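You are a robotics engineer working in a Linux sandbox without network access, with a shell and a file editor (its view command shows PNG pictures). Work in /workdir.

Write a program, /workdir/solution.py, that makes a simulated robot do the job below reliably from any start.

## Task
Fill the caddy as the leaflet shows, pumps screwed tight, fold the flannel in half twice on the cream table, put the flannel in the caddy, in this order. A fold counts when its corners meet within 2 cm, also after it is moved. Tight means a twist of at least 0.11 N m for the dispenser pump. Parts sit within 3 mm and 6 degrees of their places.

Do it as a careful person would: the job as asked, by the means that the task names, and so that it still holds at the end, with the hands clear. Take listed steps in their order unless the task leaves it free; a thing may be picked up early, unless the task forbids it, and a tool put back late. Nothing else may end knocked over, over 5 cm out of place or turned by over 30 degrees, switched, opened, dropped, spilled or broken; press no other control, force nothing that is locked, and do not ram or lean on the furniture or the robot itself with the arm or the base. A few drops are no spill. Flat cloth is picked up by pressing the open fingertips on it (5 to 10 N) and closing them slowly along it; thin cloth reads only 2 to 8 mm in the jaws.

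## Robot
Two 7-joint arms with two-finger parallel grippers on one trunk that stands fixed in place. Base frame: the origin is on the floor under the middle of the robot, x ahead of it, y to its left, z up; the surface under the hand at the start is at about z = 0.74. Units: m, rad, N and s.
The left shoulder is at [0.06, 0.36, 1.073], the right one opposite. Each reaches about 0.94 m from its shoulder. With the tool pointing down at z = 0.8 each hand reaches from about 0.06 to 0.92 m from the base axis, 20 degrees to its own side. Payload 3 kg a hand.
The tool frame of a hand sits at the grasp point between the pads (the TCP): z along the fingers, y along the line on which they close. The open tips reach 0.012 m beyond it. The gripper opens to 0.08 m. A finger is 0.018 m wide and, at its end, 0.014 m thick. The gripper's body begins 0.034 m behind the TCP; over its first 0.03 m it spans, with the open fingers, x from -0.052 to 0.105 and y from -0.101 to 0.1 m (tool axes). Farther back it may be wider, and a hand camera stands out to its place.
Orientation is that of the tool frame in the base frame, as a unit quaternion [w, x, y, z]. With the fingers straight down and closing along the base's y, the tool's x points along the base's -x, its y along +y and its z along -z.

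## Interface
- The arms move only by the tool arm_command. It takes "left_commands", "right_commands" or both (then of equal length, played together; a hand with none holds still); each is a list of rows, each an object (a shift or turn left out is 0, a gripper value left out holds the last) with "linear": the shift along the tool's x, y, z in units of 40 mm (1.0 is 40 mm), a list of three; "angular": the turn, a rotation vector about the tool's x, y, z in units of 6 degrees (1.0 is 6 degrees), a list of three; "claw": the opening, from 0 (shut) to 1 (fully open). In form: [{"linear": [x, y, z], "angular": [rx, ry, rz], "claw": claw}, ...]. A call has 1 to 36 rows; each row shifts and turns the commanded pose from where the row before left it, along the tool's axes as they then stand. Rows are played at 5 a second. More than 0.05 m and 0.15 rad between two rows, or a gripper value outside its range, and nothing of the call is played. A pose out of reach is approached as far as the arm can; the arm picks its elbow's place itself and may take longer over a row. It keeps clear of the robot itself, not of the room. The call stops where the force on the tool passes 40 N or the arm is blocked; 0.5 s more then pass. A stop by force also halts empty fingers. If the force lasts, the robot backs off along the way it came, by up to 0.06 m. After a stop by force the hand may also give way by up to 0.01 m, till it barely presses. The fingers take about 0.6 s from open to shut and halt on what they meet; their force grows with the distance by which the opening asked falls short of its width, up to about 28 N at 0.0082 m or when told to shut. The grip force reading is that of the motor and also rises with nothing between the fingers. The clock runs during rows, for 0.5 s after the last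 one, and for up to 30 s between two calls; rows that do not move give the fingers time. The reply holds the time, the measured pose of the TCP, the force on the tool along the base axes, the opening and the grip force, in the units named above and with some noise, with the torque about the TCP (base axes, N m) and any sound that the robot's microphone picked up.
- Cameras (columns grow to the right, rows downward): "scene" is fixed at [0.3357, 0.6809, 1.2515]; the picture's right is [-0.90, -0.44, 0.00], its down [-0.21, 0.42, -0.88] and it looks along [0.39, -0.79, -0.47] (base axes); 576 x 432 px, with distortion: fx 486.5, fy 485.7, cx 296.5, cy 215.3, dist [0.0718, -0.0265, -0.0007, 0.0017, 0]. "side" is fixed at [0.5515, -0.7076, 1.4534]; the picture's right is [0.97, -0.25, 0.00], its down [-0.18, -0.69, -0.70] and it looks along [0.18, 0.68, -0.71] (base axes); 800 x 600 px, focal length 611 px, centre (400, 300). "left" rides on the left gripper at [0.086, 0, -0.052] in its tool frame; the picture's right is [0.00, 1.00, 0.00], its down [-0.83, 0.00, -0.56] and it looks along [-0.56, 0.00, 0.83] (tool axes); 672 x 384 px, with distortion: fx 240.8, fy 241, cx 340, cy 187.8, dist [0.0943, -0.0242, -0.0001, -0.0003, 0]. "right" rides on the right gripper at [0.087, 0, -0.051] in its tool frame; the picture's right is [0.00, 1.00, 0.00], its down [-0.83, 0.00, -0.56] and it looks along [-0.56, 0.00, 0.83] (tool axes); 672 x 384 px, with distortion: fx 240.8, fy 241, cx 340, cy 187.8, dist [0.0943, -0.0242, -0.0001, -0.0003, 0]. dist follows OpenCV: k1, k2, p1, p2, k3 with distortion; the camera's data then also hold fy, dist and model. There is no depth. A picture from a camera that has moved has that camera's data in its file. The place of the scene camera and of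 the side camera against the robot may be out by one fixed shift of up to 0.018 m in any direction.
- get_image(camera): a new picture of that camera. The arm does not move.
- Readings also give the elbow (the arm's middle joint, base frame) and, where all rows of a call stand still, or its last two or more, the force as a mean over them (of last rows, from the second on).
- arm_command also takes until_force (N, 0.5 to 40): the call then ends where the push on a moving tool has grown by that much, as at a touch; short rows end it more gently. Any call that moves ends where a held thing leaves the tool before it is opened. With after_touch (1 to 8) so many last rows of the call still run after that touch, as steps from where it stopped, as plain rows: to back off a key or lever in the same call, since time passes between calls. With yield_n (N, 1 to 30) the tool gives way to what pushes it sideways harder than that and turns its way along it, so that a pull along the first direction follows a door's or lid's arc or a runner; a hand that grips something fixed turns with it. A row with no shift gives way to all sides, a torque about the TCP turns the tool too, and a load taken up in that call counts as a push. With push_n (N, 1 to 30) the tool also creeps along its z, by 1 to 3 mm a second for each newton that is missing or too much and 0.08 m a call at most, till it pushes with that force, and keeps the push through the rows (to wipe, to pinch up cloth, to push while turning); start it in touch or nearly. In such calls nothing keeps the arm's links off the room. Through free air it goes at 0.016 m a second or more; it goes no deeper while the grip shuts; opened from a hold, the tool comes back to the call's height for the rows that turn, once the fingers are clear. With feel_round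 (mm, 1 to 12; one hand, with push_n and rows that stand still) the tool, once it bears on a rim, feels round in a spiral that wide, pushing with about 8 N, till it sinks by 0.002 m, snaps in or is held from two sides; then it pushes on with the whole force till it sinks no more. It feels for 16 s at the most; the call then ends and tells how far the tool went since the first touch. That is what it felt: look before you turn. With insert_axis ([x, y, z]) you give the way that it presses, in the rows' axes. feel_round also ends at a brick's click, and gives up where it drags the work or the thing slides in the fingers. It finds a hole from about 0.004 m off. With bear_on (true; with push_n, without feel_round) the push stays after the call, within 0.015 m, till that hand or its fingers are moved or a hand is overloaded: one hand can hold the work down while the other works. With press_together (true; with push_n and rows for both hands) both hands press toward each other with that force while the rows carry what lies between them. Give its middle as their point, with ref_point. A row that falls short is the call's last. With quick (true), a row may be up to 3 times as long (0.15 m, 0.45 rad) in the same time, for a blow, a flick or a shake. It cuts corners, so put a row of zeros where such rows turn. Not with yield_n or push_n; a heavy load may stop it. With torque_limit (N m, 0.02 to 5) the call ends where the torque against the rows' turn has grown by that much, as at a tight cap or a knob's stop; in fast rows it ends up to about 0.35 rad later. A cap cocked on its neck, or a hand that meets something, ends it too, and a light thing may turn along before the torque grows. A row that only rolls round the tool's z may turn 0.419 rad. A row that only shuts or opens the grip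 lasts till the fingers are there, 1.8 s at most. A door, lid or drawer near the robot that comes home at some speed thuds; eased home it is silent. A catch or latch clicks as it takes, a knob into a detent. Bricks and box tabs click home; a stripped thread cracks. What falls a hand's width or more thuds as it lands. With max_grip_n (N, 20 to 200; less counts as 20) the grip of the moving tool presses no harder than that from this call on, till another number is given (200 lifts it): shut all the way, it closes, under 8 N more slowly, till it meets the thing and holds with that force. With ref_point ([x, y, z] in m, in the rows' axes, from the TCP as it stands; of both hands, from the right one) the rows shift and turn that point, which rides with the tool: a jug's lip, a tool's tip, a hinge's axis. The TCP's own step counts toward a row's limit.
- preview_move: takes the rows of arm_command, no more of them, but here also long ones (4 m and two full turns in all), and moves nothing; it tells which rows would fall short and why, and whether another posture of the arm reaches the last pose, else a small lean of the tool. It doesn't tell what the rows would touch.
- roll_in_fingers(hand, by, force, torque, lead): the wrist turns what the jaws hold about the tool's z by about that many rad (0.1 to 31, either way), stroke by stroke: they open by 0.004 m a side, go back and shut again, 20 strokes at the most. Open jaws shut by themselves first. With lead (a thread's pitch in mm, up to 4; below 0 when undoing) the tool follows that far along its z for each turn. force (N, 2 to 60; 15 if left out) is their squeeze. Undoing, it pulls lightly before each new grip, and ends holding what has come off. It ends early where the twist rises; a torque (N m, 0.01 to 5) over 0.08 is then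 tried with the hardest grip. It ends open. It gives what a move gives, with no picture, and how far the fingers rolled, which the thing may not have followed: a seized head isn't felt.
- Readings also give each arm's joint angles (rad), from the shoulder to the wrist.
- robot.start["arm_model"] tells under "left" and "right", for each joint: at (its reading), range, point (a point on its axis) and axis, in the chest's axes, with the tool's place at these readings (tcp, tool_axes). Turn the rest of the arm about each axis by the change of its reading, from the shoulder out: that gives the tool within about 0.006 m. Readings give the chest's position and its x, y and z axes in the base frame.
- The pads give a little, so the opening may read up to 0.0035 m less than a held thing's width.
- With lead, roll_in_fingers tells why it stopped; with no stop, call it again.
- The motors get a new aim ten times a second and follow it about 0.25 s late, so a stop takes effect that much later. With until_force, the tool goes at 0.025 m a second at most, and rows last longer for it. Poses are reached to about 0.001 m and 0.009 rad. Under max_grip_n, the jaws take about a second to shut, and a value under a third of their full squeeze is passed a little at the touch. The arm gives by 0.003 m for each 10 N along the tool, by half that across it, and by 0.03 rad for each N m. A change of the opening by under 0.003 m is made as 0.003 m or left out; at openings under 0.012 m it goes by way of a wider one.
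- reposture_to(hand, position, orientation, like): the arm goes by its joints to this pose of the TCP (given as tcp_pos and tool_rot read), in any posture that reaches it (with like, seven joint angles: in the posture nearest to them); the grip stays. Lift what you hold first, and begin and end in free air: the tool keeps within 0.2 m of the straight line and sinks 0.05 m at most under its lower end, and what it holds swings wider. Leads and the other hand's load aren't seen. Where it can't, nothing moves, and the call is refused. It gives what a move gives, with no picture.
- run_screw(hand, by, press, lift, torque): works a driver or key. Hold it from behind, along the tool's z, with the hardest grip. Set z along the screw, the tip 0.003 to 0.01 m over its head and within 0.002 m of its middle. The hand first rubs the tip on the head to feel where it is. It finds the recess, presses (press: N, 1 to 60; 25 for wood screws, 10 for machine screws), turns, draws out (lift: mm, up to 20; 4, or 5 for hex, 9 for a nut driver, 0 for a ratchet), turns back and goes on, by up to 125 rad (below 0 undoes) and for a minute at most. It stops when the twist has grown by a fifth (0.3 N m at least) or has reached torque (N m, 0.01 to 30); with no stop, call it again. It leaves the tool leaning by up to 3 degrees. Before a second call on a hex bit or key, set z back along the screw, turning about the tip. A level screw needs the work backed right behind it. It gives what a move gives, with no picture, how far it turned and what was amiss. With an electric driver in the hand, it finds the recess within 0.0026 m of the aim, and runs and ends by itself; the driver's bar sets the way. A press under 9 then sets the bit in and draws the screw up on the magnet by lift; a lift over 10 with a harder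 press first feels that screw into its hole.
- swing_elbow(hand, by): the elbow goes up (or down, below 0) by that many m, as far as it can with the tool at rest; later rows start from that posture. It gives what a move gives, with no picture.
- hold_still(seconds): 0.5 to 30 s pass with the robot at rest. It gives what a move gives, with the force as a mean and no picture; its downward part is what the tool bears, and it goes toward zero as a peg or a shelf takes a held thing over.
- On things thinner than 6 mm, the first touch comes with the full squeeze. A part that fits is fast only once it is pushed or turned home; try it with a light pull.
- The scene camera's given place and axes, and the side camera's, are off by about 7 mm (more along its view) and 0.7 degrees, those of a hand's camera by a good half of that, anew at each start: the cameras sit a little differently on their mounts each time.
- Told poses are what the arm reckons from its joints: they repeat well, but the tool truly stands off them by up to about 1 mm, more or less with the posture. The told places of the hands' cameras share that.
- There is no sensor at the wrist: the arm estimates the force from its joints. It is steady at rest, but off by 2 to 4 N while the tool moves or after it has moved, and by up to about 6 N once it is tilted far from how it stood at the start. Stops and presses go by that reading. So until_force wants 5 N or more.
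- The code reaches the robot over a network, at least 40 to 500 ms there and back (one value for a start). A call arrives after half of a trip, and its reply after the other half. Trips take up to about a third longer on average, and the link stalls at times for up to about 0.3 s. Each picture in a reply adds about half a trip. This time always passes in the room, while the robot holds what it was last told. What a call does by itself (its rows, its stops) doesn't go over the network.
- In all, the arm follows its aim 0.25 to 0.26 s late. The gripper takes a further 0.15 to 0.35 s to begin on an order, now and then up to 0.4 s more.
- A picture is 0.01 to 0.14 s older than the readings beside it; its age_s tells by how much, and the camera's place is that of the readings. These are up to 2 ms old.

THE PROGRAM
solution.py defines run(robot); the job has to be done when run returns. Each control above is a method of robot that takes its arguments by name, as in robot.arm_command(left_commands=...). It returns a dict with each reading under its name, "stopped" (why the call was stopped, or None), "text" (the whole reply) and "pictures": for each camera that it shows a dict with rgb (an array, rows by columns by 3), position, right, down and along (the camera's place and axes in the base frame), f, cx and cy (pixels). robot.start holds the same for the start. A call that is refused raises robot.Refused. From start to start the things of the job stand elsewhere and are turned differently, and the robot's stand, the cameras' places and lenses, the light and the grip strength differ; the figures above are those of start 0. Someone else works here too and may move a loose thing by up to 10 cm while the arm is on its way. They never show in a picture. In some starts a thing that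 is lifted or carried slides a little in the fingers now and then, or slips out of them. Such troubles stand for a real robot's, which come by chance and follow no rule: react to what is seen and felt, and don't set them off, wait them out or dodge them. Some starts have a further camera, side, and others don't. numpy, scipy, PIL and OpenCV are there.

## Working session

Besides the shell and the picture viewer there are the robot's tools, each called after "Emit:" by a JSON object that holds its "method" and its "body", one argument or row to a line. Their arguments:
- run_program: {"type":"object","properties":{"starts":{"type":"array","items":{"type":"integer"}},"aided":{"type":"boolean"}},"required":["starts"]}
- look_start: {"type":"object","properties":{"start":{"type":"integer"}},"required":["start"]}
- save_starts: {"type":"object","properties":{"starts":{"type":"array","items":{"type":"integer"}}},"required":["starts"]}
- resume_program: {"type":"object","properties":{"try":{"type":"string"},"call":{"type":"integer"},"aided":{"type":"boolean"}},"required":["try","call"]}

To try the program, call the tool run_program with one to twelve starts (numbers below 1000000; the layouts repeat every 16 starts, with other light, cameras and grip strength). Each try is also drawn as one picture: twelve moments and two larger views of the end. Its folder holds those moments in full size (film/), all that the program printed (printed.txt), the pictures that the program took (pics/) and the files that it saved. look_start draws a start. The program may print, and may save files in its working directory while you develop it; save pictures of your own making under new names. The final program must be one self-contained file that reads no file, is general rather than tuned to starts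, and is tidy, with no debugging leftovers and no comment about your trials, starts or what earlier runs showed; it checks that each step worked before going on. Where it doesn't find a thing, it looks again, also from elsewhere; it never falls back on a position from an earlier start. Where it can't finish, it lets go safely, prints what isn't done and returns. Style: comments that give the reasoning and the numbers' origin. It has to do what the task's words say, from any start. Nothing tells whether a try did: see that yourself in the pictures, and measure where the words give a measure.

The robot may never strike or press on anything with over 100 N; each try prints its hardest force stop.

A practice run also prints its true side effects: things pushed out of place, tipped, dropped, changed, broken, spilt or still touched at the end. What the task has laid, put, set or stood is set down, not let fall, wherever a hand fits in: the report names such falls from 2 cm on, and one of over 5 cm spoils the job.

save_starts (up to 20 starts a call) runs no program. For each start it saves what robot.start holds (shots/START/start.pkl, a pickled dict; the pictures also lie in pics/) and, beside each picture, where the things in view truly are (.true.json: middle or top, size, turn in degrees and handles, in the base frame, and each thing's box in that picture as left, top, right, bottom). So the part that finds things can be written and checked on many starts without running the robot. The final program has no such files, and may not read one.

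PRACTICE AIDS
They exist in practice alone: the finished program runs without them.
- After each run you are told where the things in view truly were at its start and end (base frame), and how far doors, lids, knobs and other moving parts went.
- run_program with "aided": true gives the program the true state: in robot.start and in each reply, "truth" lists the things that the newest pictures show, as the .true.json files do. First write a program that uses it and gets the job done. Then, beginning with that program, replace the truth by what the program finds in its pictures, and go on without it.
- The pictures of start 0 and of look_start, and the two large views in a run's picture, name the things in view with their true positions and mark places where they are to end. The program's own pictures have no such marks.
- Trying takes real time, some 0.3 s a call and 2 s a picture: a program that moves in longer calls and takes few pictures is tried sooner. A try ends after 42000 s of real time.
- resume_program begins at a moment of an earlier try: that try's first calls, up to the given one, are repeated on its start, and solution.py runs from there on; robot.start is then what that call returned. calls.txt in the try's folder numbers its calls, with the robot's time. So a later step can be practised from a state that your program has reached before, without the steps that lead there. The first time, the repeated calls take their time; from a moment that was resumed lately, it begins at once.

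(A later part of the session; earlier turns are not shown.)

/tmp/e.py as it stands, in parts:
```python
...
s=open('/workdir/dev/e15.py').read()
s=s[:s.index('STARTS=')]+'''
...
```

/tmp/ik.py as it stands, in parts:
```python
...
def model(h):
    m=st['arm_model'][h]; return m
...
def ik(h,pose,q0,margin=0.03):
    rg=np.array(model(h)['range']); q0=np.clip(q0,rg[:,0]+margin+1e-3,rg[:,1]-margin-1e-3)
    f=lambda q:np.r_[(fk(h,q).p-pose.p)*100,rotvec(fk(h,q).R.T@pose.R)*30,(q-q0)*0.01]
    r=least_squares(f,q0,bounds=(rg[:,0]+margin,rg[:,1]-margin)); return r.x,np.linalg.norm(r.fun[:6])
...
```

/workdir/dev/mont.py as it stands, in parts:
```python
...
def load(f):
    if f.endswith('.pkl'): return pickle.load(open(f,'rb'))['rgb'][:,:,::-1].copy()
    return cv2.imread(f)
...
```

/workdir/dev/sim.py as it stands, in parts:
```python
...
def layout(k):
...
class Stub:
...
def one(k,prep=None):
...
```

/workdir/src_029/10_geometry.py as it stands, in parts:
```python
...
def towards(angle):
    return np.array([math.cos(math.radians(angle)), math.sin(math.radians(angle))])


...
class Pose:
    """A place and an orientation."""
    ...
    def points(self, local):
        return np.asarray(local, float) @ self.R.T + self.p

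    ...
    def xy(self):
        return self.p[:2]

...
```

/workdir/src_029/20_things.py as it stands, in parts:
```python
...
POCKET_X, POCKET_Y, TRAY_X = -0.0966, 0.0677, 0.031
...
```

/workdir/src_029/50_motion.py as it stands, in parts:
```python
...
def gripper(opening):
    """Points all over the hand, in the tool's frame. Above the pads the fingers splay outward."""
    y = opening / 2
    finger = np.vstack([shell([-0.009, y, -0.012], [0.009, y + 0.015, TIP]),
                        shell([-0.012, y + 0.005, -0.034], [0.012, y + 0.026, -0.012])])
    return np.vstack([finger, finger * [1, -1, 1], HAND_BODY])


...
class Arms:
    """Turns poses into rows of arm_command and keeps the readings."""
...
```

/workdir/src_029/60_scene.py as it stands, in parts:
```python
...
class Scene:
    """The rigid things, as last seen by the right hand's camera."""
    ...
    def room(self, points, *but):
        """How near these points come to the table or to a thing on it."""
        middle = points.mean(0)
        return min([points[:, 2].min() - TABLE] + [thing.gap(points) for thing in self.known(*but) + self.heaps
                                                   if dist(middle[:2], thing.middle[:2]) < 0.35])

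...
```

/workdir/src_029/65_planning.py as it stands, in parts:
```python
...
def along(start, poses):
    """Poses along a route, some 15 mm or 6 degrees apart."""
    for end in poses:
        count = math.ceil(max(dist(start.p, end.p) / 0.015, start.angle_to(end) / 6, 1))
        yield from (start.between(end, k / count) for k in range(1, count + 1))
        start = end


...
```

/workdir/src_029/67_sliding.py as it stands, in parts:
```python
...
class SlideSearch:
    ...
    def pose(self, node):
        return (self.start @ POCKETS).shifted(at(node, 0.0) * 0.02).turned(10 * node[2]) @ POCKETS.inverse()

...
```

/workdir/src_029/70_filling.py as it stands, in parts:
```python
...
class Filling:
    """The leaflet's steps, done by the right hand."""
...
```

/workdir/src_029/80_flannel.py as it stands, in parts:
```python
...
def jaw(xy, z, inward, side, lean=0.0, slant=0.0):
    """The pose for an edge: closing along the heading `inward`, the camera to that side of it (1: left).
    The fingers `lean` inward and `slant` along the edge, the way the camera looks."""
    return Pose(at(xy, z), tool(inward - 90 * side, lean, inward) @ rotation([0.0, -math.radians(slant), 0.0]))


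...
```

```bash
cd /workdir; cat dev/sim.py; grep -n "TOP" src/30_pictures.py | head; for d in runs/020_start*; do echo $d $(grep -E "^slid" $d/log.txt | tail -1); done
```

```text
# kinematic stub with perfect perception, for the rigid steps: tests planning, reach and collisions
import sys,pickle,json,glob,time,os,io,contextlib
from off import *
import off; off.ROLL=19
def layout(k):
    if k<16:
        T={}
        for f in glob.glob(f'/workdir/shots/{k}/pics/*.true.json'):
            d=json.load(open(f)); d=d['things'] if isinstance(d,dict) else d
            T.update({t['name']:t for t in d if 'centre' in t})
        T.setdefault('pump holder',dict(centre=[0.65,-0.45],yaw=-100))
        return [Pose.standing(*T[n]['centre'][:2],T[n]['yaw']) for n in('caddy','soap bar','hand wash bottle','hand lotion bottle','pump holder')]
    r=np.random.RandomState(k); U=r.uniform
    while True:
        P=[Pose.standing(U(.79,.855),U(-.35,-.17),U(-120,-60)),Pose.standing(U(.595,.73),U(-.23,0),U(-33,33)),Pose.standing(U(.595,.73),U(-.225,-.1),U(-122,-58)),Pose.standing(U(.6,.68),U(-.33,-.275),U(-122,-53)),Pose.standing(U(.6,.725),U(-.505,-.39),U(-122,-60))]
        W=[Thing(b,p) for b,p in zip((CADDY,SOAP,WASH,LOTION,HOLDER),P)]
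        if all(max(a.gap(b.pose.points(b.body.skin)),b.gap(a.pose.points(a.body.skin)))>0.012 for a,b in itertools.combinations(W,2)): return P
class Stub:
    class Refused(Exception): pass
    def __init__(s,k):
        s.start=pickle.load(open(f'/workdir/shots/{k%16}/start.pkl','rb')); s.s={a:b for a,b in s.start.items() if a!='pictures'}; s.notes=[]; s.low=(1,None); s.w=0.0
    def arm_command(s,**kw):
        for h in('left','right'):
            rows=kw.get(h+'_commands')
            if not rows: continue
            q=s.s[h+'_tool_rot']; R=Rotation.from_quat(list(q[1:])+[q[0]]).as_matrix(); p=np.array(s.s[h+'_tcp_pos']); hand=getattr(s.A,h)
            for r in rows:
                l=np.array(r['linear'])*.04; a=np.radians(np.array(r['angular'])*6); assert np.linalg.norm(l)<=.05 and np.linalg.norm(a)<=.15
                p=p+R@l; R=R@rotation(a); P=Pose(p,R)
                if 'claw' in r: s.s[h+'_grip_width']=r['claw']*.08 if r['claw']>0 else s.w
                if hand.stretch(P)>0.70 or not -116<hand.twist(P)*(1 if h=='right' else -1)<175: s.notes.append(('FAR',p.round(3),round(hand.stretch(P),3),round(hand.twist(P))))
                if h=='right' and s.sc.caddy.pose is not None and not s.sliding:
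                    ro=s.sc.room(P.points(gripper(round(s.s[h+'_grip_width'],3))),*([s.F.carried[0]] if s.F.carried else s.skip))
                    if ro<s.low[0]: s.low=(ro,p.round(3))
            q=Rotation.from_matrix(R).as_quat(); s.s[h+'_tool_rot']=[q[3],*q[:3]]; s.s[h+'_tcp_pos']=p; n=len(rows)
        s.s['time']+=n*.2+.8
        return dict(s.s)
    def roll_in_fingers(s,**k): s.s['right_grip_width']=0.048; return {**s.s,'fingers rolled':18.8,'stopped':'the twist at the wrist rose'}
Hand.look=lambda s:None
Scene.confirm=lambda s,t,sh:True
Scene.missing=lambda s,sh:[]
Scene.locate=lambda s,t:None
Filling.refit_in_hand=lambda s,sh,any_way:None
Filling.seen_down=lambda s,p,b:(s.hand.travel(s.hand.overhead(s.hand.pose)),True)[1]
def one(k,prep=None):
    st=Stub(k); A=st.A=Arms(st); sc=st.sc=Scene(A.right); F=st.F=Filling(A,sc); st.skip=[]; st.sliding=False; out=[]
    for t,p in zip(sc.things,layout(k)): t.pose=p
    for t,x in zip(sc.pumps,(-0.03,0.03)): t.pose=sc.holder.pose@Pose.standing(x,0,0,0.075)
    sc.home=sc.caddy.pose; sc.heaps=[Thing(Body('f','pink',[Prism(rectangle(0.2,0.22),0,0.04)]),Pose.standing(0.77,0.28,0))]
    g=F.grasp
    def grasp(t,held,op,w):
        st.w=w; st.skip=[t]; r=g(t,held,op,w); st.sliding=t is sc.caddy; P=A.right.pose
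        if not st.sliding: out.append('%s %d/%d'%(t.body.name[-4:],tilt_of(P),A.right.twist(P)))
        return r
    F.grasp=grasp; sl=F.slide
    sa=F.set_aside
    def aside(t):
        r=sa(t); out.append('ASIDE' if r else 'noaside'); return r
    F.set_aside=aside
    pd=F.planner.drag
    def drag(t):
        r=pd(t)
        if r:
            sh=r[1].p-r[0].p; out.append('DRAG(%d,%d)'%tuple(sh[:2]*1000)); rec=F.recover
            def once(): t.pose=t.pose.shifted(sh); F.recover=rec; rec()
            F.recover=once; st.skip=[t]; st.w=0.0
        return r
    F.planner.drag=drag
    def slide(*goals):
        a=sc.caddy.pose; r=sl(*goals); st.sliding=False; st.skip=[]; b=sc.caddy.pose
        out.append('SLIDE(%d,%d,%d)'%(*((b.xy-a.xy)*1000),b.yaw-a.yaw))
        return r
    sd=F.straddle
    def straddle(p,b): out.append('STRADDLE'); st.skip=[p]; return sd(p,b)
    F.straddle=straddle
    F.slide=slide; t0=time.time()
    if prep: prep(sc)
    try:
        F.put_in(sc.soap)
        first=os.environ.get('LF') and F.planner.transfer(sc.lotion,alike(LOTION,F.pocket(sc.lotion)),int(os.environ['LF']))
        for part in (sc.lotion,sc.wash) if first else (sc.wash,sc.lotion): F.put_in(part)
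        for b in (sc.lotion,sc.wash):
            try: F.fit_pump(b)
            except Trouble as e: out.append('RE'); F.recover(); F.fit_pump(b)
        if os.environ.get('SHORT'): raise Trouble('ok')
        F.make_room(); out.append('ROOM %.3f'%max(F.pocket(b).p[1] for b in F.pockets)); sc.heaps=[Thing(Body('f','pink',[Prism(rectangle(0.145,0.15),0,0.04)]),Pose.standing(0.715,0.07,0))]
        F.put_back(); out.append('near %.3f tray %.3f'%(F.pocket(sc.wash).p[1],dist(sc.caddy.pose.points([TRAY_X,0,0])[:2],A.right.shoulder[:2]))); out.append('off %d,%d,%d'%(*((sc.caddy.pose.xy-sc.home.xy)*1000),sc.caddy.pose.yaw-sc.home.yaw))
    except Trouble as e: out.append('FAIL '+str(e))
    print(k,*out,'low %.1f'%(st.low[0]*1000),st.notes[:1],'t%d cpu%d'%(st.s['time'],time.time()-t0),flush=True)
if __name__=='__main__':
    for k in eval(sys.argv[1]): one(k)
9:TOP = (0.578, 1.25, -0.648, 0.608)
101:        xs, ys = np.meshgrid(np.arange(0.59, 1.0, 0.006), np.arange(TOP[2], TOP[3], 0.006))
134:        within = ((ground[..., :2] + margin > TOP[::2]) & (ground[..., :2] - margin < TOP[1::2])).all(-1)
runs/020_start112 slid True grip [ 0. -0.095 0.024] 0 0 miss [0.001 0.001] 0 to [ 0.8182 -0.2802] -86 #144 t=477
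runs/020_start113 slid True grip [ 0. -0.095 0.024] 0 0 miss [-0.001 -0.001] 0 to [ 0.711 -0.2367] -102 #92 t=174
runs/020_start114 slid True grip [ 0. -0.095 0.024] 0 0 miss [-0. -0.002] 0 to [ 0.8269 -0.2239] -111 #202 t=611
runs/020_start115 slid True grip [0.127 0. 0.024] -90 0 miss [-0. -0.002] 0 to [ 0.8285 -0.232 ] -93 #234 t=620
runs/020_start116 slid True grip [0.127 0. 0.0255] -90 15 miss [ 0.001 -0.001] 0 to [ 0.805 -0.4051] -72 #43 t=85
runs/020_start117 slid True grip [ 0. -0.095 0.024] 0 0 miss [-0.001 -0.003] 0 to [ 0.6796 -0.1304] -97 #68 t=139
runs/020_start118 slid True grip [ 0. -0.095 0.024] 0 0 miss [-0.001 0.003] 0 to [ 0.821 -0.2759] -107 #124 t=427
runs/020_start119 slid True grip [0.127 0. 0.024] -90 0 miss [-0.003 -0. ] 1 to [ 0.8158 -0.2726] -99 #133 t=443
runs/020_start120 slid True grip [ 0. -0.095 0.024] 0 0 miss [-0.002 -0.002] 0 to [ 0.8259 -0.3033] -105 #158 t=518
runs/020_start121 slid True grip [0.127 0. 0.0255] -90 15 miss [-0.003 0. ] 0 to [ 0.8121 -0.3173] -67 #122 t=422
runs/020_start122 slid True grip [ 0. -0.095 0.024] 0 0 miss [-0.001 -0.001] 1 to [ 0.7888 -0.2144] -97 #213 t=628
runs/020_start123 slid True grip [ 0. -0.095 0.024] 0 0 miss [-0.001 -0.002] 0 to [ 0.829 -0.2765] -102 #134 t=411
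```

```bash
cd /workdir; cat > /tmp/ends.py <<'E'
from sim import *
import sim
out={}
pb=Filling.put_back
def put_back(s):
    pb(s); out[K]=[(t.pose.p,t.pose.R) for t in s.scene.things]
Filling.put_back=put_back
for K in eval(sys.argv[1]):
    one(K)
pickle.dump(out,open('/tmp/ends%s.pkl'%sys.argv[2],'wb'))
E
./py /tmp/ends.py "range(0,32,2)" 0 > /tmp/s0.txt 2>&1 & ./py /tmp/ends.py "range(1,32,2)" 1 > /tmp/s1.txt 2>&1; wait; sort -n /tmp/s0.txt /tmp/s1.txt | sed 's/^\([0-9]*\).*ROOM/\1 ROOM/'
```

```text
0 ROOM -0.179 near -0.191 tray 0.744 off -23,-20,10 low 3.4 [] t146 cpu7
1 ROOM -0.171 near -0.234 tray 0.773 off -20,0,0 low 3.5 [] t171 cpu8
2 ROOM -0.175 SLIDE(7,46,-20) near -0.112 tray 0.765 off 0,0,0 low 3.5 [] t172 cpu19
3 ROOM -0.173 SLIDE(40,40,0) near -0.133 tray 0.756 off -19,-19,0 low 3.5 [] t177 cpu13
4 ROOM -0.210 near -0.210 tray 0.770 off -20,19,0 low 3.4 [] t169 cpu12
5 ROOM -0.171 SLIDE(-16,40,-9) near -0.126 tray 0.762 off 3,-19,-9 low 3.5 [] t175 cpu11
6 ROOM -0.176 SLIDE(3,23,-9) near -0.144 tray 0.760 off 0,-19,0 low 3.4 [] t175 cpu14
7 ROOM -0.168 SLIDE(0,40,0) near -0.128 tray 0.744 off -19,-19,0 low 3.4 [] t177 cpu13
8 ROOM -0.174 near -0.174 tray 0.765 off -20,20,0 low 3.4 [] t189 cpu15
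9 ROOM -0.214 near -0.249 tray 0.767 off -20,0,0 low 3.4 [] t150 cpu8
10 ROOM -0.175 SLIDE(0,80,0) near -0.102 tray 0.742 off -3,-20,10 low 3.5 [] t168 cpu13
11 ROOM -0.169 near -0.169 tray 0.762 off -23,-4,10 low 3.4 [] t165 cpu18
12 ROOM -0.166 SLIDE(-8,31,-29) near -0.117 tray 0.753 off -19,-20,0 low 3.4 [] t175 cpu25
13 ROOM -0.177 near -0.219 tray 0.756 off -23,3,10 low 3.4 [] t163 cpu11
14 ROOM -0.242 near -0.242 tray 0.768 off -3,-4,10 low 3.0 [] t153 cpu12
15 ROOM -0.191 near -0.191 tray 0.766 off -20,0,0 low 3.4 [] t195 cpu19
16 ROOM -0.172 SLIDE(-15,6,-9) SLIDE(5,68,-10) near -0.091 tray 0.736 off -14,-31,-9 low 3.4 [] t200 cpu18
17 ROOM -0.167 SLIDE(-11,52,-19) near -0.105 tray 0.755 off -15,-32,-9 low 3.5 [] t163 cpu15
18 ROOM -0.175 near -0.205 tray 0.764 off -16,-25,-10 low 3.4 [] t151 cpu7
19 ROOM -0.196 near -0.251 tray 0.775 off -24,5,10 low 3.5 [] t149 cpu11
20 ROOM -0.169 SLIDE(-15,-6,-9) SLIDE(30,59,-29) near -0.123 tray 0.753 off -19,0,0 low 3.0 [] t163 cpu18
21 ROOM -0.188 near -0.219 tray 0.741 off 0,0,0 low 3.0 [] t138 cpu4
22 ROOM -0.168 SLIDE(34,49,-39) near -0.110 tray 0.767 off 0,-19,0 low 3.4 [] t196 cpu30
23 ROOM -0.176 near -0.176 tray 0.724 off -20,-20,0 low 3.5 [] t165 cpu11
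24 ROOM -0.146 SLIDE(-15,5,-10) SLIDE(32,51,20) near -0.098 tray 0.774 off 0,-20,0 low 3.5 [] t187 cpu12
25 ROOM -0.167 near -0.167 tray 0.784 off -3,-22,10 low 3.4 [] t187 cpu17
26 ROOM -0.165 near -0.202 tray 0.761 off 0,-19,0 low 3.4 [] t147 cpu8
27 ROOM -0.170 near -0.211 tray 0.742 off -19,0,0 low 3.0 [] t139 cpu4
28 ROOM -0.170 SLIDE(0,59,0) near -0.110 tray 0.768 off -20,-19,0 low 3.5 [] t204 cpu18
29 ROOM -0.179 near -0.228 tray 0.755 off -3,4,10 low 3.0 [] t150 cpu8
30 ROOM -0.169 SLIDE(3,41,-9) near -0.117 tray 0.761 off 0,0,0 low 3.5 [] t169 cpu12
31 ROOM -0.195 near -0.195 tray 0.755 off -24,-5,10 low 3.0 [] t175 cpu27
```

```bash
cd /workdir; cat > /tmp/rel.py <<'E'
import sys; sys.path.insert(0,'/tmp')
from ik import *
from sim import Stub
ends={**pickle.load(open('/tmp/ends0.pkl','rb')),**pickle.load(open('/tmp/ends1.pkl','rb'))}
st_=Stub(0); A=Arms(st_); h=A.right
print(np.array(model('right')['range']).T)
for k in sorted(ends):
    sc=Scene(h)
    for t,(p,R) in zip(sc.things,ends[k]): t.pose=Pose(p,R)
    C=sc.caddy.pose; s='%2d yaw %4.0f tray %s |'%(k,C.yaw,C.points([TRAY_X,0,0])[:2].round(2))
    for turn in (90,180):
        f=C.yaw+turn; a=towards(f); E=C.points([TRAY_X,0,0])[:2]-a*0.071
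        for lean in (45,38,30):
            z={45:0.797,38:0.79,30:0.782}[lean]
            P=[jaw(E+a*0.115,0.864,f,-1,lean),jaw(E+a*0.05,0.82,f,-1,lean),jaw(E+a*(0.012+0.42*(z-0.746)),z,f,-1,lean)]
            r=min([sc.room(p.points(gripper(0.01))) for p in along(P[0],P)]+[sc.room(P[-1].points(gripper(0.036)))])
            s+=' %d:%4.0f%s'%(lean,r*1000,'' if all(map(h.reaches,P)) else 'X')
            if lean==38:
                q=np.array(model('right')['at']); qs=[]
                for p in [jaw(E+a*0.05,1.04,f,-1,10),jaw(E+a*0.12,0.95,f,-1,lean)]+P: q,e=ik('right',p,q); qs.append(q)
                s+='(j6 %.2f j7 %.2f)'%(np.min(qs,0)[5],q[6])
        s+=' |'
    print(s)
E
./py /tmp/rel.py
```

```text
[[-2.86 -1.73 -2.86  0.1  -2.86 -0.58 -3.65]
 [ 2.86  1.73  2.86  3.04  2.86  3.12  2.08]]
 0 yaw  -85 tray [ 0.8  -0.31] | 45:   2 38:   2(j6 -0.29 j7 -1.38) 30:   2 | 45:   8X 38:   8X(j6 1.43 j7 2.05) 30:   5X |
 1 yaw  -62 tray [ 0.83 -0.32] | 45:   2 38:  -0(j6 -0.05 j7 -2.19) 30:  -1 | 45:   8X 38:   8X(j6 1.72 j7 2.05) 30:   5X |
 2 yaw -111 tray [ 0.82 -0.25] | 45:   8 38:   8(j6 0.04 j7 -0.14) 30:   4 | 45:   8X 38:   8X(j6 0.54 j7 -3.06) 30:   5X |
 3 yaw  -93 tray [ 0.81 -0.26] | 45:   8 38:   8(j6 -0.23 j7 -0.90) 30:   4 | 45:   8X 38:   8X(j6 0.88 j7 -3.31) 30:   5X |
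 4 yaw  -92 tray [ 0.83 -0.34] | 45:   8 38:   8(j6 -0.22 j7 -1.19) 30:   4 | 45:   8X 38:   8X(j6 1.05 j7 -3.40) 30:   5X |
 5 yaw  -97 tray [ 0.82 -0.26] | 45:   8 38:   8(j6 -0.18 j7 -0.72) 30:   4 | 45:   8X 38:   8X(j6 0.83 j7 -3.26) 30:   5X |
 6 yaw -108 tray [ 0.82 -0.29] | 45:   8 38:   8(j6 -0.08 j7 -0.35) 30:   4 | 45:   1X 38:  -2X(j6 0.63 j7 -3.15) 30:  -2X |
 7 yaw  -98 tray [ 0.8  -0.26] | 45:   8 38:   8(j6 -0.22 j7 -0.68) 30:   4 | 45:   8X 38:   8X(j6 0.76 j7 -3.26) 30:   5X |
 8 yaw -106 tray [ 0.82 -0.32] | 45:   8 38:   8(j6 -0.12 j7 -0.55) 30:   4 | 45:   8X 38:   8X(j6 0.73 j7 -3.21) 30:   5X |
 9 yaw  -75 tray [ 0.83 -0.35] | 45: -13 38: -16(j6 -0.17 j7 -1.86) 30: -13 | 45:   8X 38:   8X(j6 1.63 j7 2.05) 30:   5X |
10 yaw  -87 tray [ 0.79 -0.23] | 45:   8 38:   8(j6 -0.28 j7 -1.01) 30:   4 | 45:   8X 38:   8X(j6 1.17 j7 2.05) 30:   5X |
11 yaw -102 tray [ 0.82 -0.31] | 45:   8 38:   8(j6 -0.17 j7 -0.68) 30:   4 | 45:   8X 38:   8X(j6 0.80 j7 -3.25) 30:   5X |
12 yaw -118 tray [ 0.81 -0.26] | 45:   8 38:   8(j6 0.16 j7 0.07) 30:   4 | 45:   7 38:   6(j6 0.38 j7 -2.95) 30:   5 |
13 yaw  -72 tray [ 0.81 -0.32] | 45: -18 38: -17(j6 -0.19 j7 -1.86) 30: -15 | 45:   8X 38:   8X(j6 1.65 j7 2.05) 30:   5X |
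14 yaw -101 tray [ 0.83 -0.38] | 45:   8 38:   8(j6 -0.20 j7 -0.98) 30:   4 | 45:   8X 38:   8X(j6 0.94 j7 -3.33) 30:   5X |
15 yaw  -93 tray [ 0.83 -0.32] | 45:   3 38:   3(j6 -0.23 j7 -1.10) 30:   3 | 45:   8X 38:   8X(j6 1.00 j7 -3.37) 30:   5X |
16 yaw -127 tray [ 0.79 -0.23] | 45:   8 38:   8(j6 0.39 j7 0.29) 30:   4 | 45:   8 38:   8(j6 0.14 j7 -2.71) 30:   5 |
17 yaw -122 tray [ 0.81 -0.25] | 45:   8 38:   8(j6 0.27 j7 0.14) 30:   4 | 45:   8 38:   8(j6 0.30 j7 -2.85) 30:   5 |
18 yaw  -77 tray [ 0.82 -0.31] | 45:   8 38:   8(j6 -0.21 j7 -1.66) 30:   4 | 45:   8X 38:   8X(j6 1.56 j7 2.05) 30:   5X |
19 yaw  -66 tray [ 0.83 -0.34] | 45:   8 38:   8(j6 -0.08 j7 -2.12) 30:   4 | 45:   8X 38:   8X(j6 1.69 j7 2.05) 30:   5X |
20 yaw -104 tray [ 0.81 -0.26] | 45:   8 38:   8(j6 -0.13 j7 -0.42) 30:   4 | 45:   8X 38:   8X(j6 0.66 j7 -3.18) 30:   5X |
21 yaw  -77 tray [ 0.8  -0.33] | 45:   8 38:   8(j6 -0.26 j7 -1.73) 30:   4 | 45:   8X 38:   8X(j6 1.61 j7 2.05) 30:   5X |
22 yaw -118 tray [ 0.82 -0.25] | 45:   8 38:   8(j6 0.19 j7 0.03) 30:   4 | 45:   8 38:   8(j6 0.40 j7 -2.93) 30:   5 |
23 yaw  -96 tray [ 0.78 -0.31] | 45:   8 38:   8(j6 -0.30 j7 -0.96) 30:   4 | 45: -16X 38: -16X(j6 0.80 j7 -3.35) 30: -17X |
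24 yaw  -95 tray [ 0.82 -0.23] | 45:   8 38:   8(j6 -0.15 j7 -0.68) 30:   4 | 45:   8X 38:   8X(j6 0.85 j7 -3.25) 30:   5X |
25 yaw  -93 tray [ 0.84 -0.3 ] | 45:   8 38:   8(j6 -0.17 j7 -1.01) 30:   4 | 45:   8X 38:   8X(j6 1.03 j7 -3.34) 30:   5X |
26 yaw  -74 tray [ 0.82 -0.31] | 45: -14 38: -17(j6 -0.21 j7 -1.75) 30: -14 | 45:   8X 38:   8X(j6 1.60 j7 2.05) 30:   5X |
27 yaw  -72 tray [ 0.8  -0.31] | 45:   7 38:   6(j6 -0.23 j7 -1.84) 30:   4 | 45:   8X 38:   8X(j6 1.65 j7 2.05) 30:   5X |
28 yaw  -97 tray [ 0.82 -0.25] | 45:   8 38:   8(j6 -0.15 j7 -0.66) 30:   4 | 45:   8X 38:   8X(j6 0.82 j7 -3.24) 30:   5X |
29 yaw  -69 tray [ 0.81 -0.32] | 45: -28 38: -27(j6 -0.17 j7 -1.98) 30: -25 | 45:   8X 38:   8X(j6 1.69 j7 2.05) 30:   5X |
30 yaw -101 tray [ 0.81 -0.26] | 45:   8 38:   8(j6 -0.13 j7 -0.52) 30:   4 | 45:   8X 38:   8X(j6 0.73 j7 -3.20) 30:   5X |
31 yaw -105 tray [ 0.81 -0.34] | 45:   8 38:   8(j6 -0.18 j7 -0.66) 30:   4 | 45:   8X 38:   8X(j6 0.76 j7 -3.25) 30:   5X |
```

```bash
cd /workdir; cat > /tmp/hold.py <<'E'
from sim import *
for k in range(16):
    P=layout(k); print(k,'caddy',P[0].xy.round(3),round(P[0].yaw),'holder',P[4].xy.round(3),round(P[4].yaw))
E
./py /tmp/hold.py
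cat > /tmp/rel2.py <<'E'
from sim import *
ends={**pickle.load(open('/tmp/ends0.pkl','rb')),**pickle.load(open('/tmp/ends1.pkl','rb'))}
st_=Stub(0); A=Arms(st_); h=A.right
for k in (0,1,9,13,15,26,29):
    sc=Scene(h)
    for t,(p,R) in zip(sc.things,ends[k]): t.pose=Pose(p,R)
    C=sc.caddy.pose; print(k)
    for side,slant,dturn,dx in [(-1,0,0,0),(-1,0,0,0.012),(-1,0,-10,0),(-1,0,-10,0.008),(-1,-15,0,0),(-1,-15,0,0.012),(-1,-25,0,0),(-1,-25,0,0.012),(1,0,0,0),(1,0,0,-0.01),(1,-10,0,0)]:
        f=C.yaw+90+dturn; a=towards(f); E=C.points([TRAY_X-dx+0.015,0,0])[:2]-a*0.071; s=''
        for lean in (45,38,30,20):
            z={45:0.797,38:0.79,30:0.785,20:0.782}[lean]
            P=[jaw(E+a*0.115,0.864,f,side,lean,slant),jaw(E+a*0.05,0.82,f,side,lean,slant),jaw(E+a*(0.012+0.42*(z-0.746)),z,f,side,lean,slant)]
            r=min([sc.room(p.points(gripper(0.01))) for p in along(P[0],P)]+[sc.room(P[-1].points(gripper(0.036)))])
            s+=' %d:%4.0f%s'%(lean,r*1000,' ' if all(map(h.reaches,P)) else 'X')
        print('   ',str((side,slant,dturn,dx)).ljust(22),s)
E
./py /tmp/rel2.py
```

```text
0 caddy [ 0.82 -0.26] -95 holder [ 0.65 -0.42] -90
1 caddy [ 0.84 -0.29] -62 holder [ 0.63 -0.43] -101
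2 caddy [ 0.83 -0.23] -111 holder [ 0.65 -0.47] -111
3 caddy [ 0.83 -0.21] -93 holder [ 0.66 -0.48] -122
4 caddy [ 0.85 -0.33] -92 holder [ 0.64 -0.46] -108
5 caddy [ 0.82 -0.21] -87 holder [ 0.67 -0.43] -122
6 caddy [ 0.83 -0.24] -108 holder [ 0.72 -0.5 ] -97
7 caddy [ 0.82 -0.21] -98 holder [ 0.63 -0.43] -98
8 caddy [ 0.85 -0.31] -106 holder [ 0.66 -0.48] -90
9 caddy [ 0.84 -0.33] -75 holder [ 0.63 -0.39] -90
10 caddy [ 0.79 -0.17] -97 holder [ 0.62 -0.43] -103
11 caddy [ 0.85 -0.27] -112 holder [ 0.65 -0.47] -91
12 caddy [ 0.84 -0.21] -118 holder [ 0.65 -0.45] -100
13 caddy [ 0.83 -0.29] -82 holder [ 0.65 -0.42] -72
14 caddy [ 0.84 -0.34] -111 holder [ 0.61 -0.41] -93
15 caddy [ 0.85 -0.29] -93 holder [ 0.66 -0.41] -74
0
    (-1, 0, 0, 0)           45: -13  38: -13  30: -12  20: -12 
    (-1, 0, 0, 0.012)       45:  -1  38:  -1  30:  -1  20:  -0 
    (-1, 0, -10, 0)         45:   6  38:   8  30:   5  20:   8 
    (-1, 0, -10, 0.008)     45:   6  38:   8  30:   5  20:   8 
    (-1, -15, 0, 0)         45:  -0  38:  -1  30:  -1  20:  -1 
    (-1, -15, 0, 0.012)     45:   2  38:   5  30:   5  20:   5 
    (-1, -25, 0, 0)         45:  -4  38:   0  30:   5  20:   5 
    (-1, -25, 0, 0.012)     45:  -4  38:   0  30:   5  20:   5 
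    (1, 0, 0, 0)            45: -13  38: -13  30: -12  20: -12 
    (1, 0, 0, -0.01)        45: -22  38: -22  30: -22  20: -21 
    (1, -10, 0, 0)          45: -25  38: -24  30: -24  20: -20 
1
    (-1, 0, 0, 0)           45:   3  38:   1  30:   2  20:   8 
    (-1, 0, 0, 0.012)       45:   4  38:   2  30:   2  20:   8 
    (-1, 0, -10, 0)         45:   4  38:   2  30:   2  20:   8 
    (-1, 0, -10, 0.008)     45:   2  38:  -1  30:  -1  20:   8 
    (-1, -15, 0, 0)         45:   2  38:   3  30:   3  20:   5 
    (-1, -15, 0, 0.012)     45:   2  38:   0  30:   1  20:   5 
    (-1, -25, 0, 0)         45:  -4  38:   0  30:   0  20:   5 
    (-1, -25, 0, 0.012)     45:  -4  38:   0  30:   0  20:   5 
    (1, 0, 0, 0)            45:   3  38:   1  30:   2  20:   8 
    (1, 0, 0, -0.01)        45:   5  38:   2  30:   2  20:   8 
    (1, -10, 0, 0)          45:   4  38:   4  30:   5  20:   6 
9
    (-1, 0, 0, 0)           45:  -9  38: -12  30:  -8  20:  -1 
    (-1, 0, 0, 0.012)       45: -13  38: -16  30: -11  20:  -1 
    (-1, 0, -10, 0)         45:  -9  38: -12  30:  -7  20:  -0 
    (-1, 0, -10, 0.008)     45: -10  38: -13  30:  -9  20:  -1 
    (-1, -15, 0, 0)         45:  -7  38: -11  30: -12  20:  -3 
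    (-1, -15, 0, 0.012)     45: -10  38: -14  30: -12  20:  -5 
    (-1, -25, 0, 0)         45:  -7  38: -10  30: -10  20:  -5 
    (-1, -25, 0, 0.012)     45: -10  38: -13  30: -13  20:  -7 
    (1, 0, 0, 0)            45:  -9  38: -12  30:  -8  20:  -1 
    (1, 0, 0, -0.01)        45:  -7  38: -10  30:  -5  20:   2 
    (1, -10, 0, 0)          45:  -8  38: -11  30:  -6  20:   3 
13
    (-1, 0, 0, 0)           45: -18  38: -17  30: -12  20:  -6 
    (-1, 0, 0, 0.012)       45: -18  38: -17  30: -12  20:  -6 
    (-1, 0, -10, 0)         45: -21  38: -18  30: -14  20:  -9 
    (-1, 0, -10, 0.008)     45: -17  38: -18  30: -14  20:  -9 
    (-1, -15, 0, 0)         45: -21  38: -18  30: -14  20:  -7 
    (-1, -15, 0, 0.012)     45: -20  38: -18  30: -14  20:  -7 
    (-1, -25, 0, 0)         45: -15  38: -19  30: -14  20:  -7 
    (-1, -25, 0, 0.012)     45:  -9  38: -11  30: -11  20:  -5 
    (1, 0, 0, 0)            45: -18  38: -17  30: -12  20:  -6 
    (1, 0, 0, -0.01)        45: -18  38: -17  30: -12  20:  -6 
    (1, -10, 0, 0)          45: -19  38: -19  30: -14  20:  -7 
15
    (-1, 0, 0, 0)           45:  -9  38:  -9  30:  -8  20:  -9 
    (-1, 0, 0, 0.012)       45:   1  38:   1  30:   1  20:   1 
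    (-1, 0, -10, 0)         45:   6  38:   8  30:   5  20:   8 
    (-1, 0, -10, 0.008)     45:   6  38:   8  30:   5  20:   8 
    (-1, -15, 0, 0)         45:   2  38:   1  30:  -0  20:   1 
    (-1, -15, 0, 0.012)     45:   2  38:   5  30:   5  20:   5 
    (-1, -25, 0, 0)         45:  -4  38:   0  30:   5  20:   5 
    (-1, -25, 0, 0.012)     45:  -4  38:   0  30:   5  20:   5 
    (1, 0, 0, 0)            45:  -9  38:  -9  30:  -8  20:  -9 
    (1, 0, 0, -0.01)        45: -17  38: -17  30: -16  20: -16 
    (1, -10, 0, 0)          45: -20  38: -19  30: -17  20: -16 
26
    (-1, 0, 0, 0)           45: -12  38: -15  30: -11  20:  -6 
    (-1, 0, 0, 0.012)       45: -13  38: -15  30: -11  20:  -4 
    (-1, 0, -10, 0)         45:  -5  38:  -7  30:  -5  20:  -1 
    (-1, 0, -10, 0.008)     45:   1  38:   0  30:   0  20:   5 
    (-1, -15, 0, 0)         45: -11  38: -13  30: -12  20:  -4 
    (-1, -15, 0, 0.012)     45:  -1  38:  -2  30:  -2  20:  -1 
    (-1, -25, 0, 0)         45:  -4  38:  -1  30:  -4  20:  -4 
    (-1, -25, 0, 0.012)     45:  -4  38:   0  30:   5  20:   4 
    (1, 0, 0, 0)            45: -12  38: -15  30: -11  20:  -6 
    (1, 0, 0, -0.01)        45: -13  38: -15  30: -11  20:  -5 
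    (1, -10, 0, 0)          45: -14  38: -17  30: -13  20:  -6 
29
    (-1, 0, 0, 0)           45: -29  38: -29  30: -27  20: -20 
    (-1, 0, 0, 0.012)       45: -28  38: -28  30: -26  20: -21 
    (-1, 0, -10, 0)         45: -29  38: -29  30: -27  20: -20 
    (-1, 0, -10, 0.008)     45: -28  38: -30  30: -27  20: -22 
    (-1, -15, 0, 0)         45: -29  38: -29  30: -25  20: -20 
    (-1, -15, 0, 0.012)     45: -29  38: -29  30: -25  20: -22 
    (-1, -25, 0, 0)         45: -27  38: -29  30: -25  20: -20 
    (-1, -25, 0, 0.012)     45: -27  38: -28  30: -24  20: -22 
    (1, 0, 0, 0)            45: -29  38: -29  30: -27  20: -20 
    (1, 0, 0, -0.01)        45: -29  38: -28  30: -27  20: -21 
    (1, -10, 0, 0)          45: -29  38: -30  30: -25  20: -22 
```

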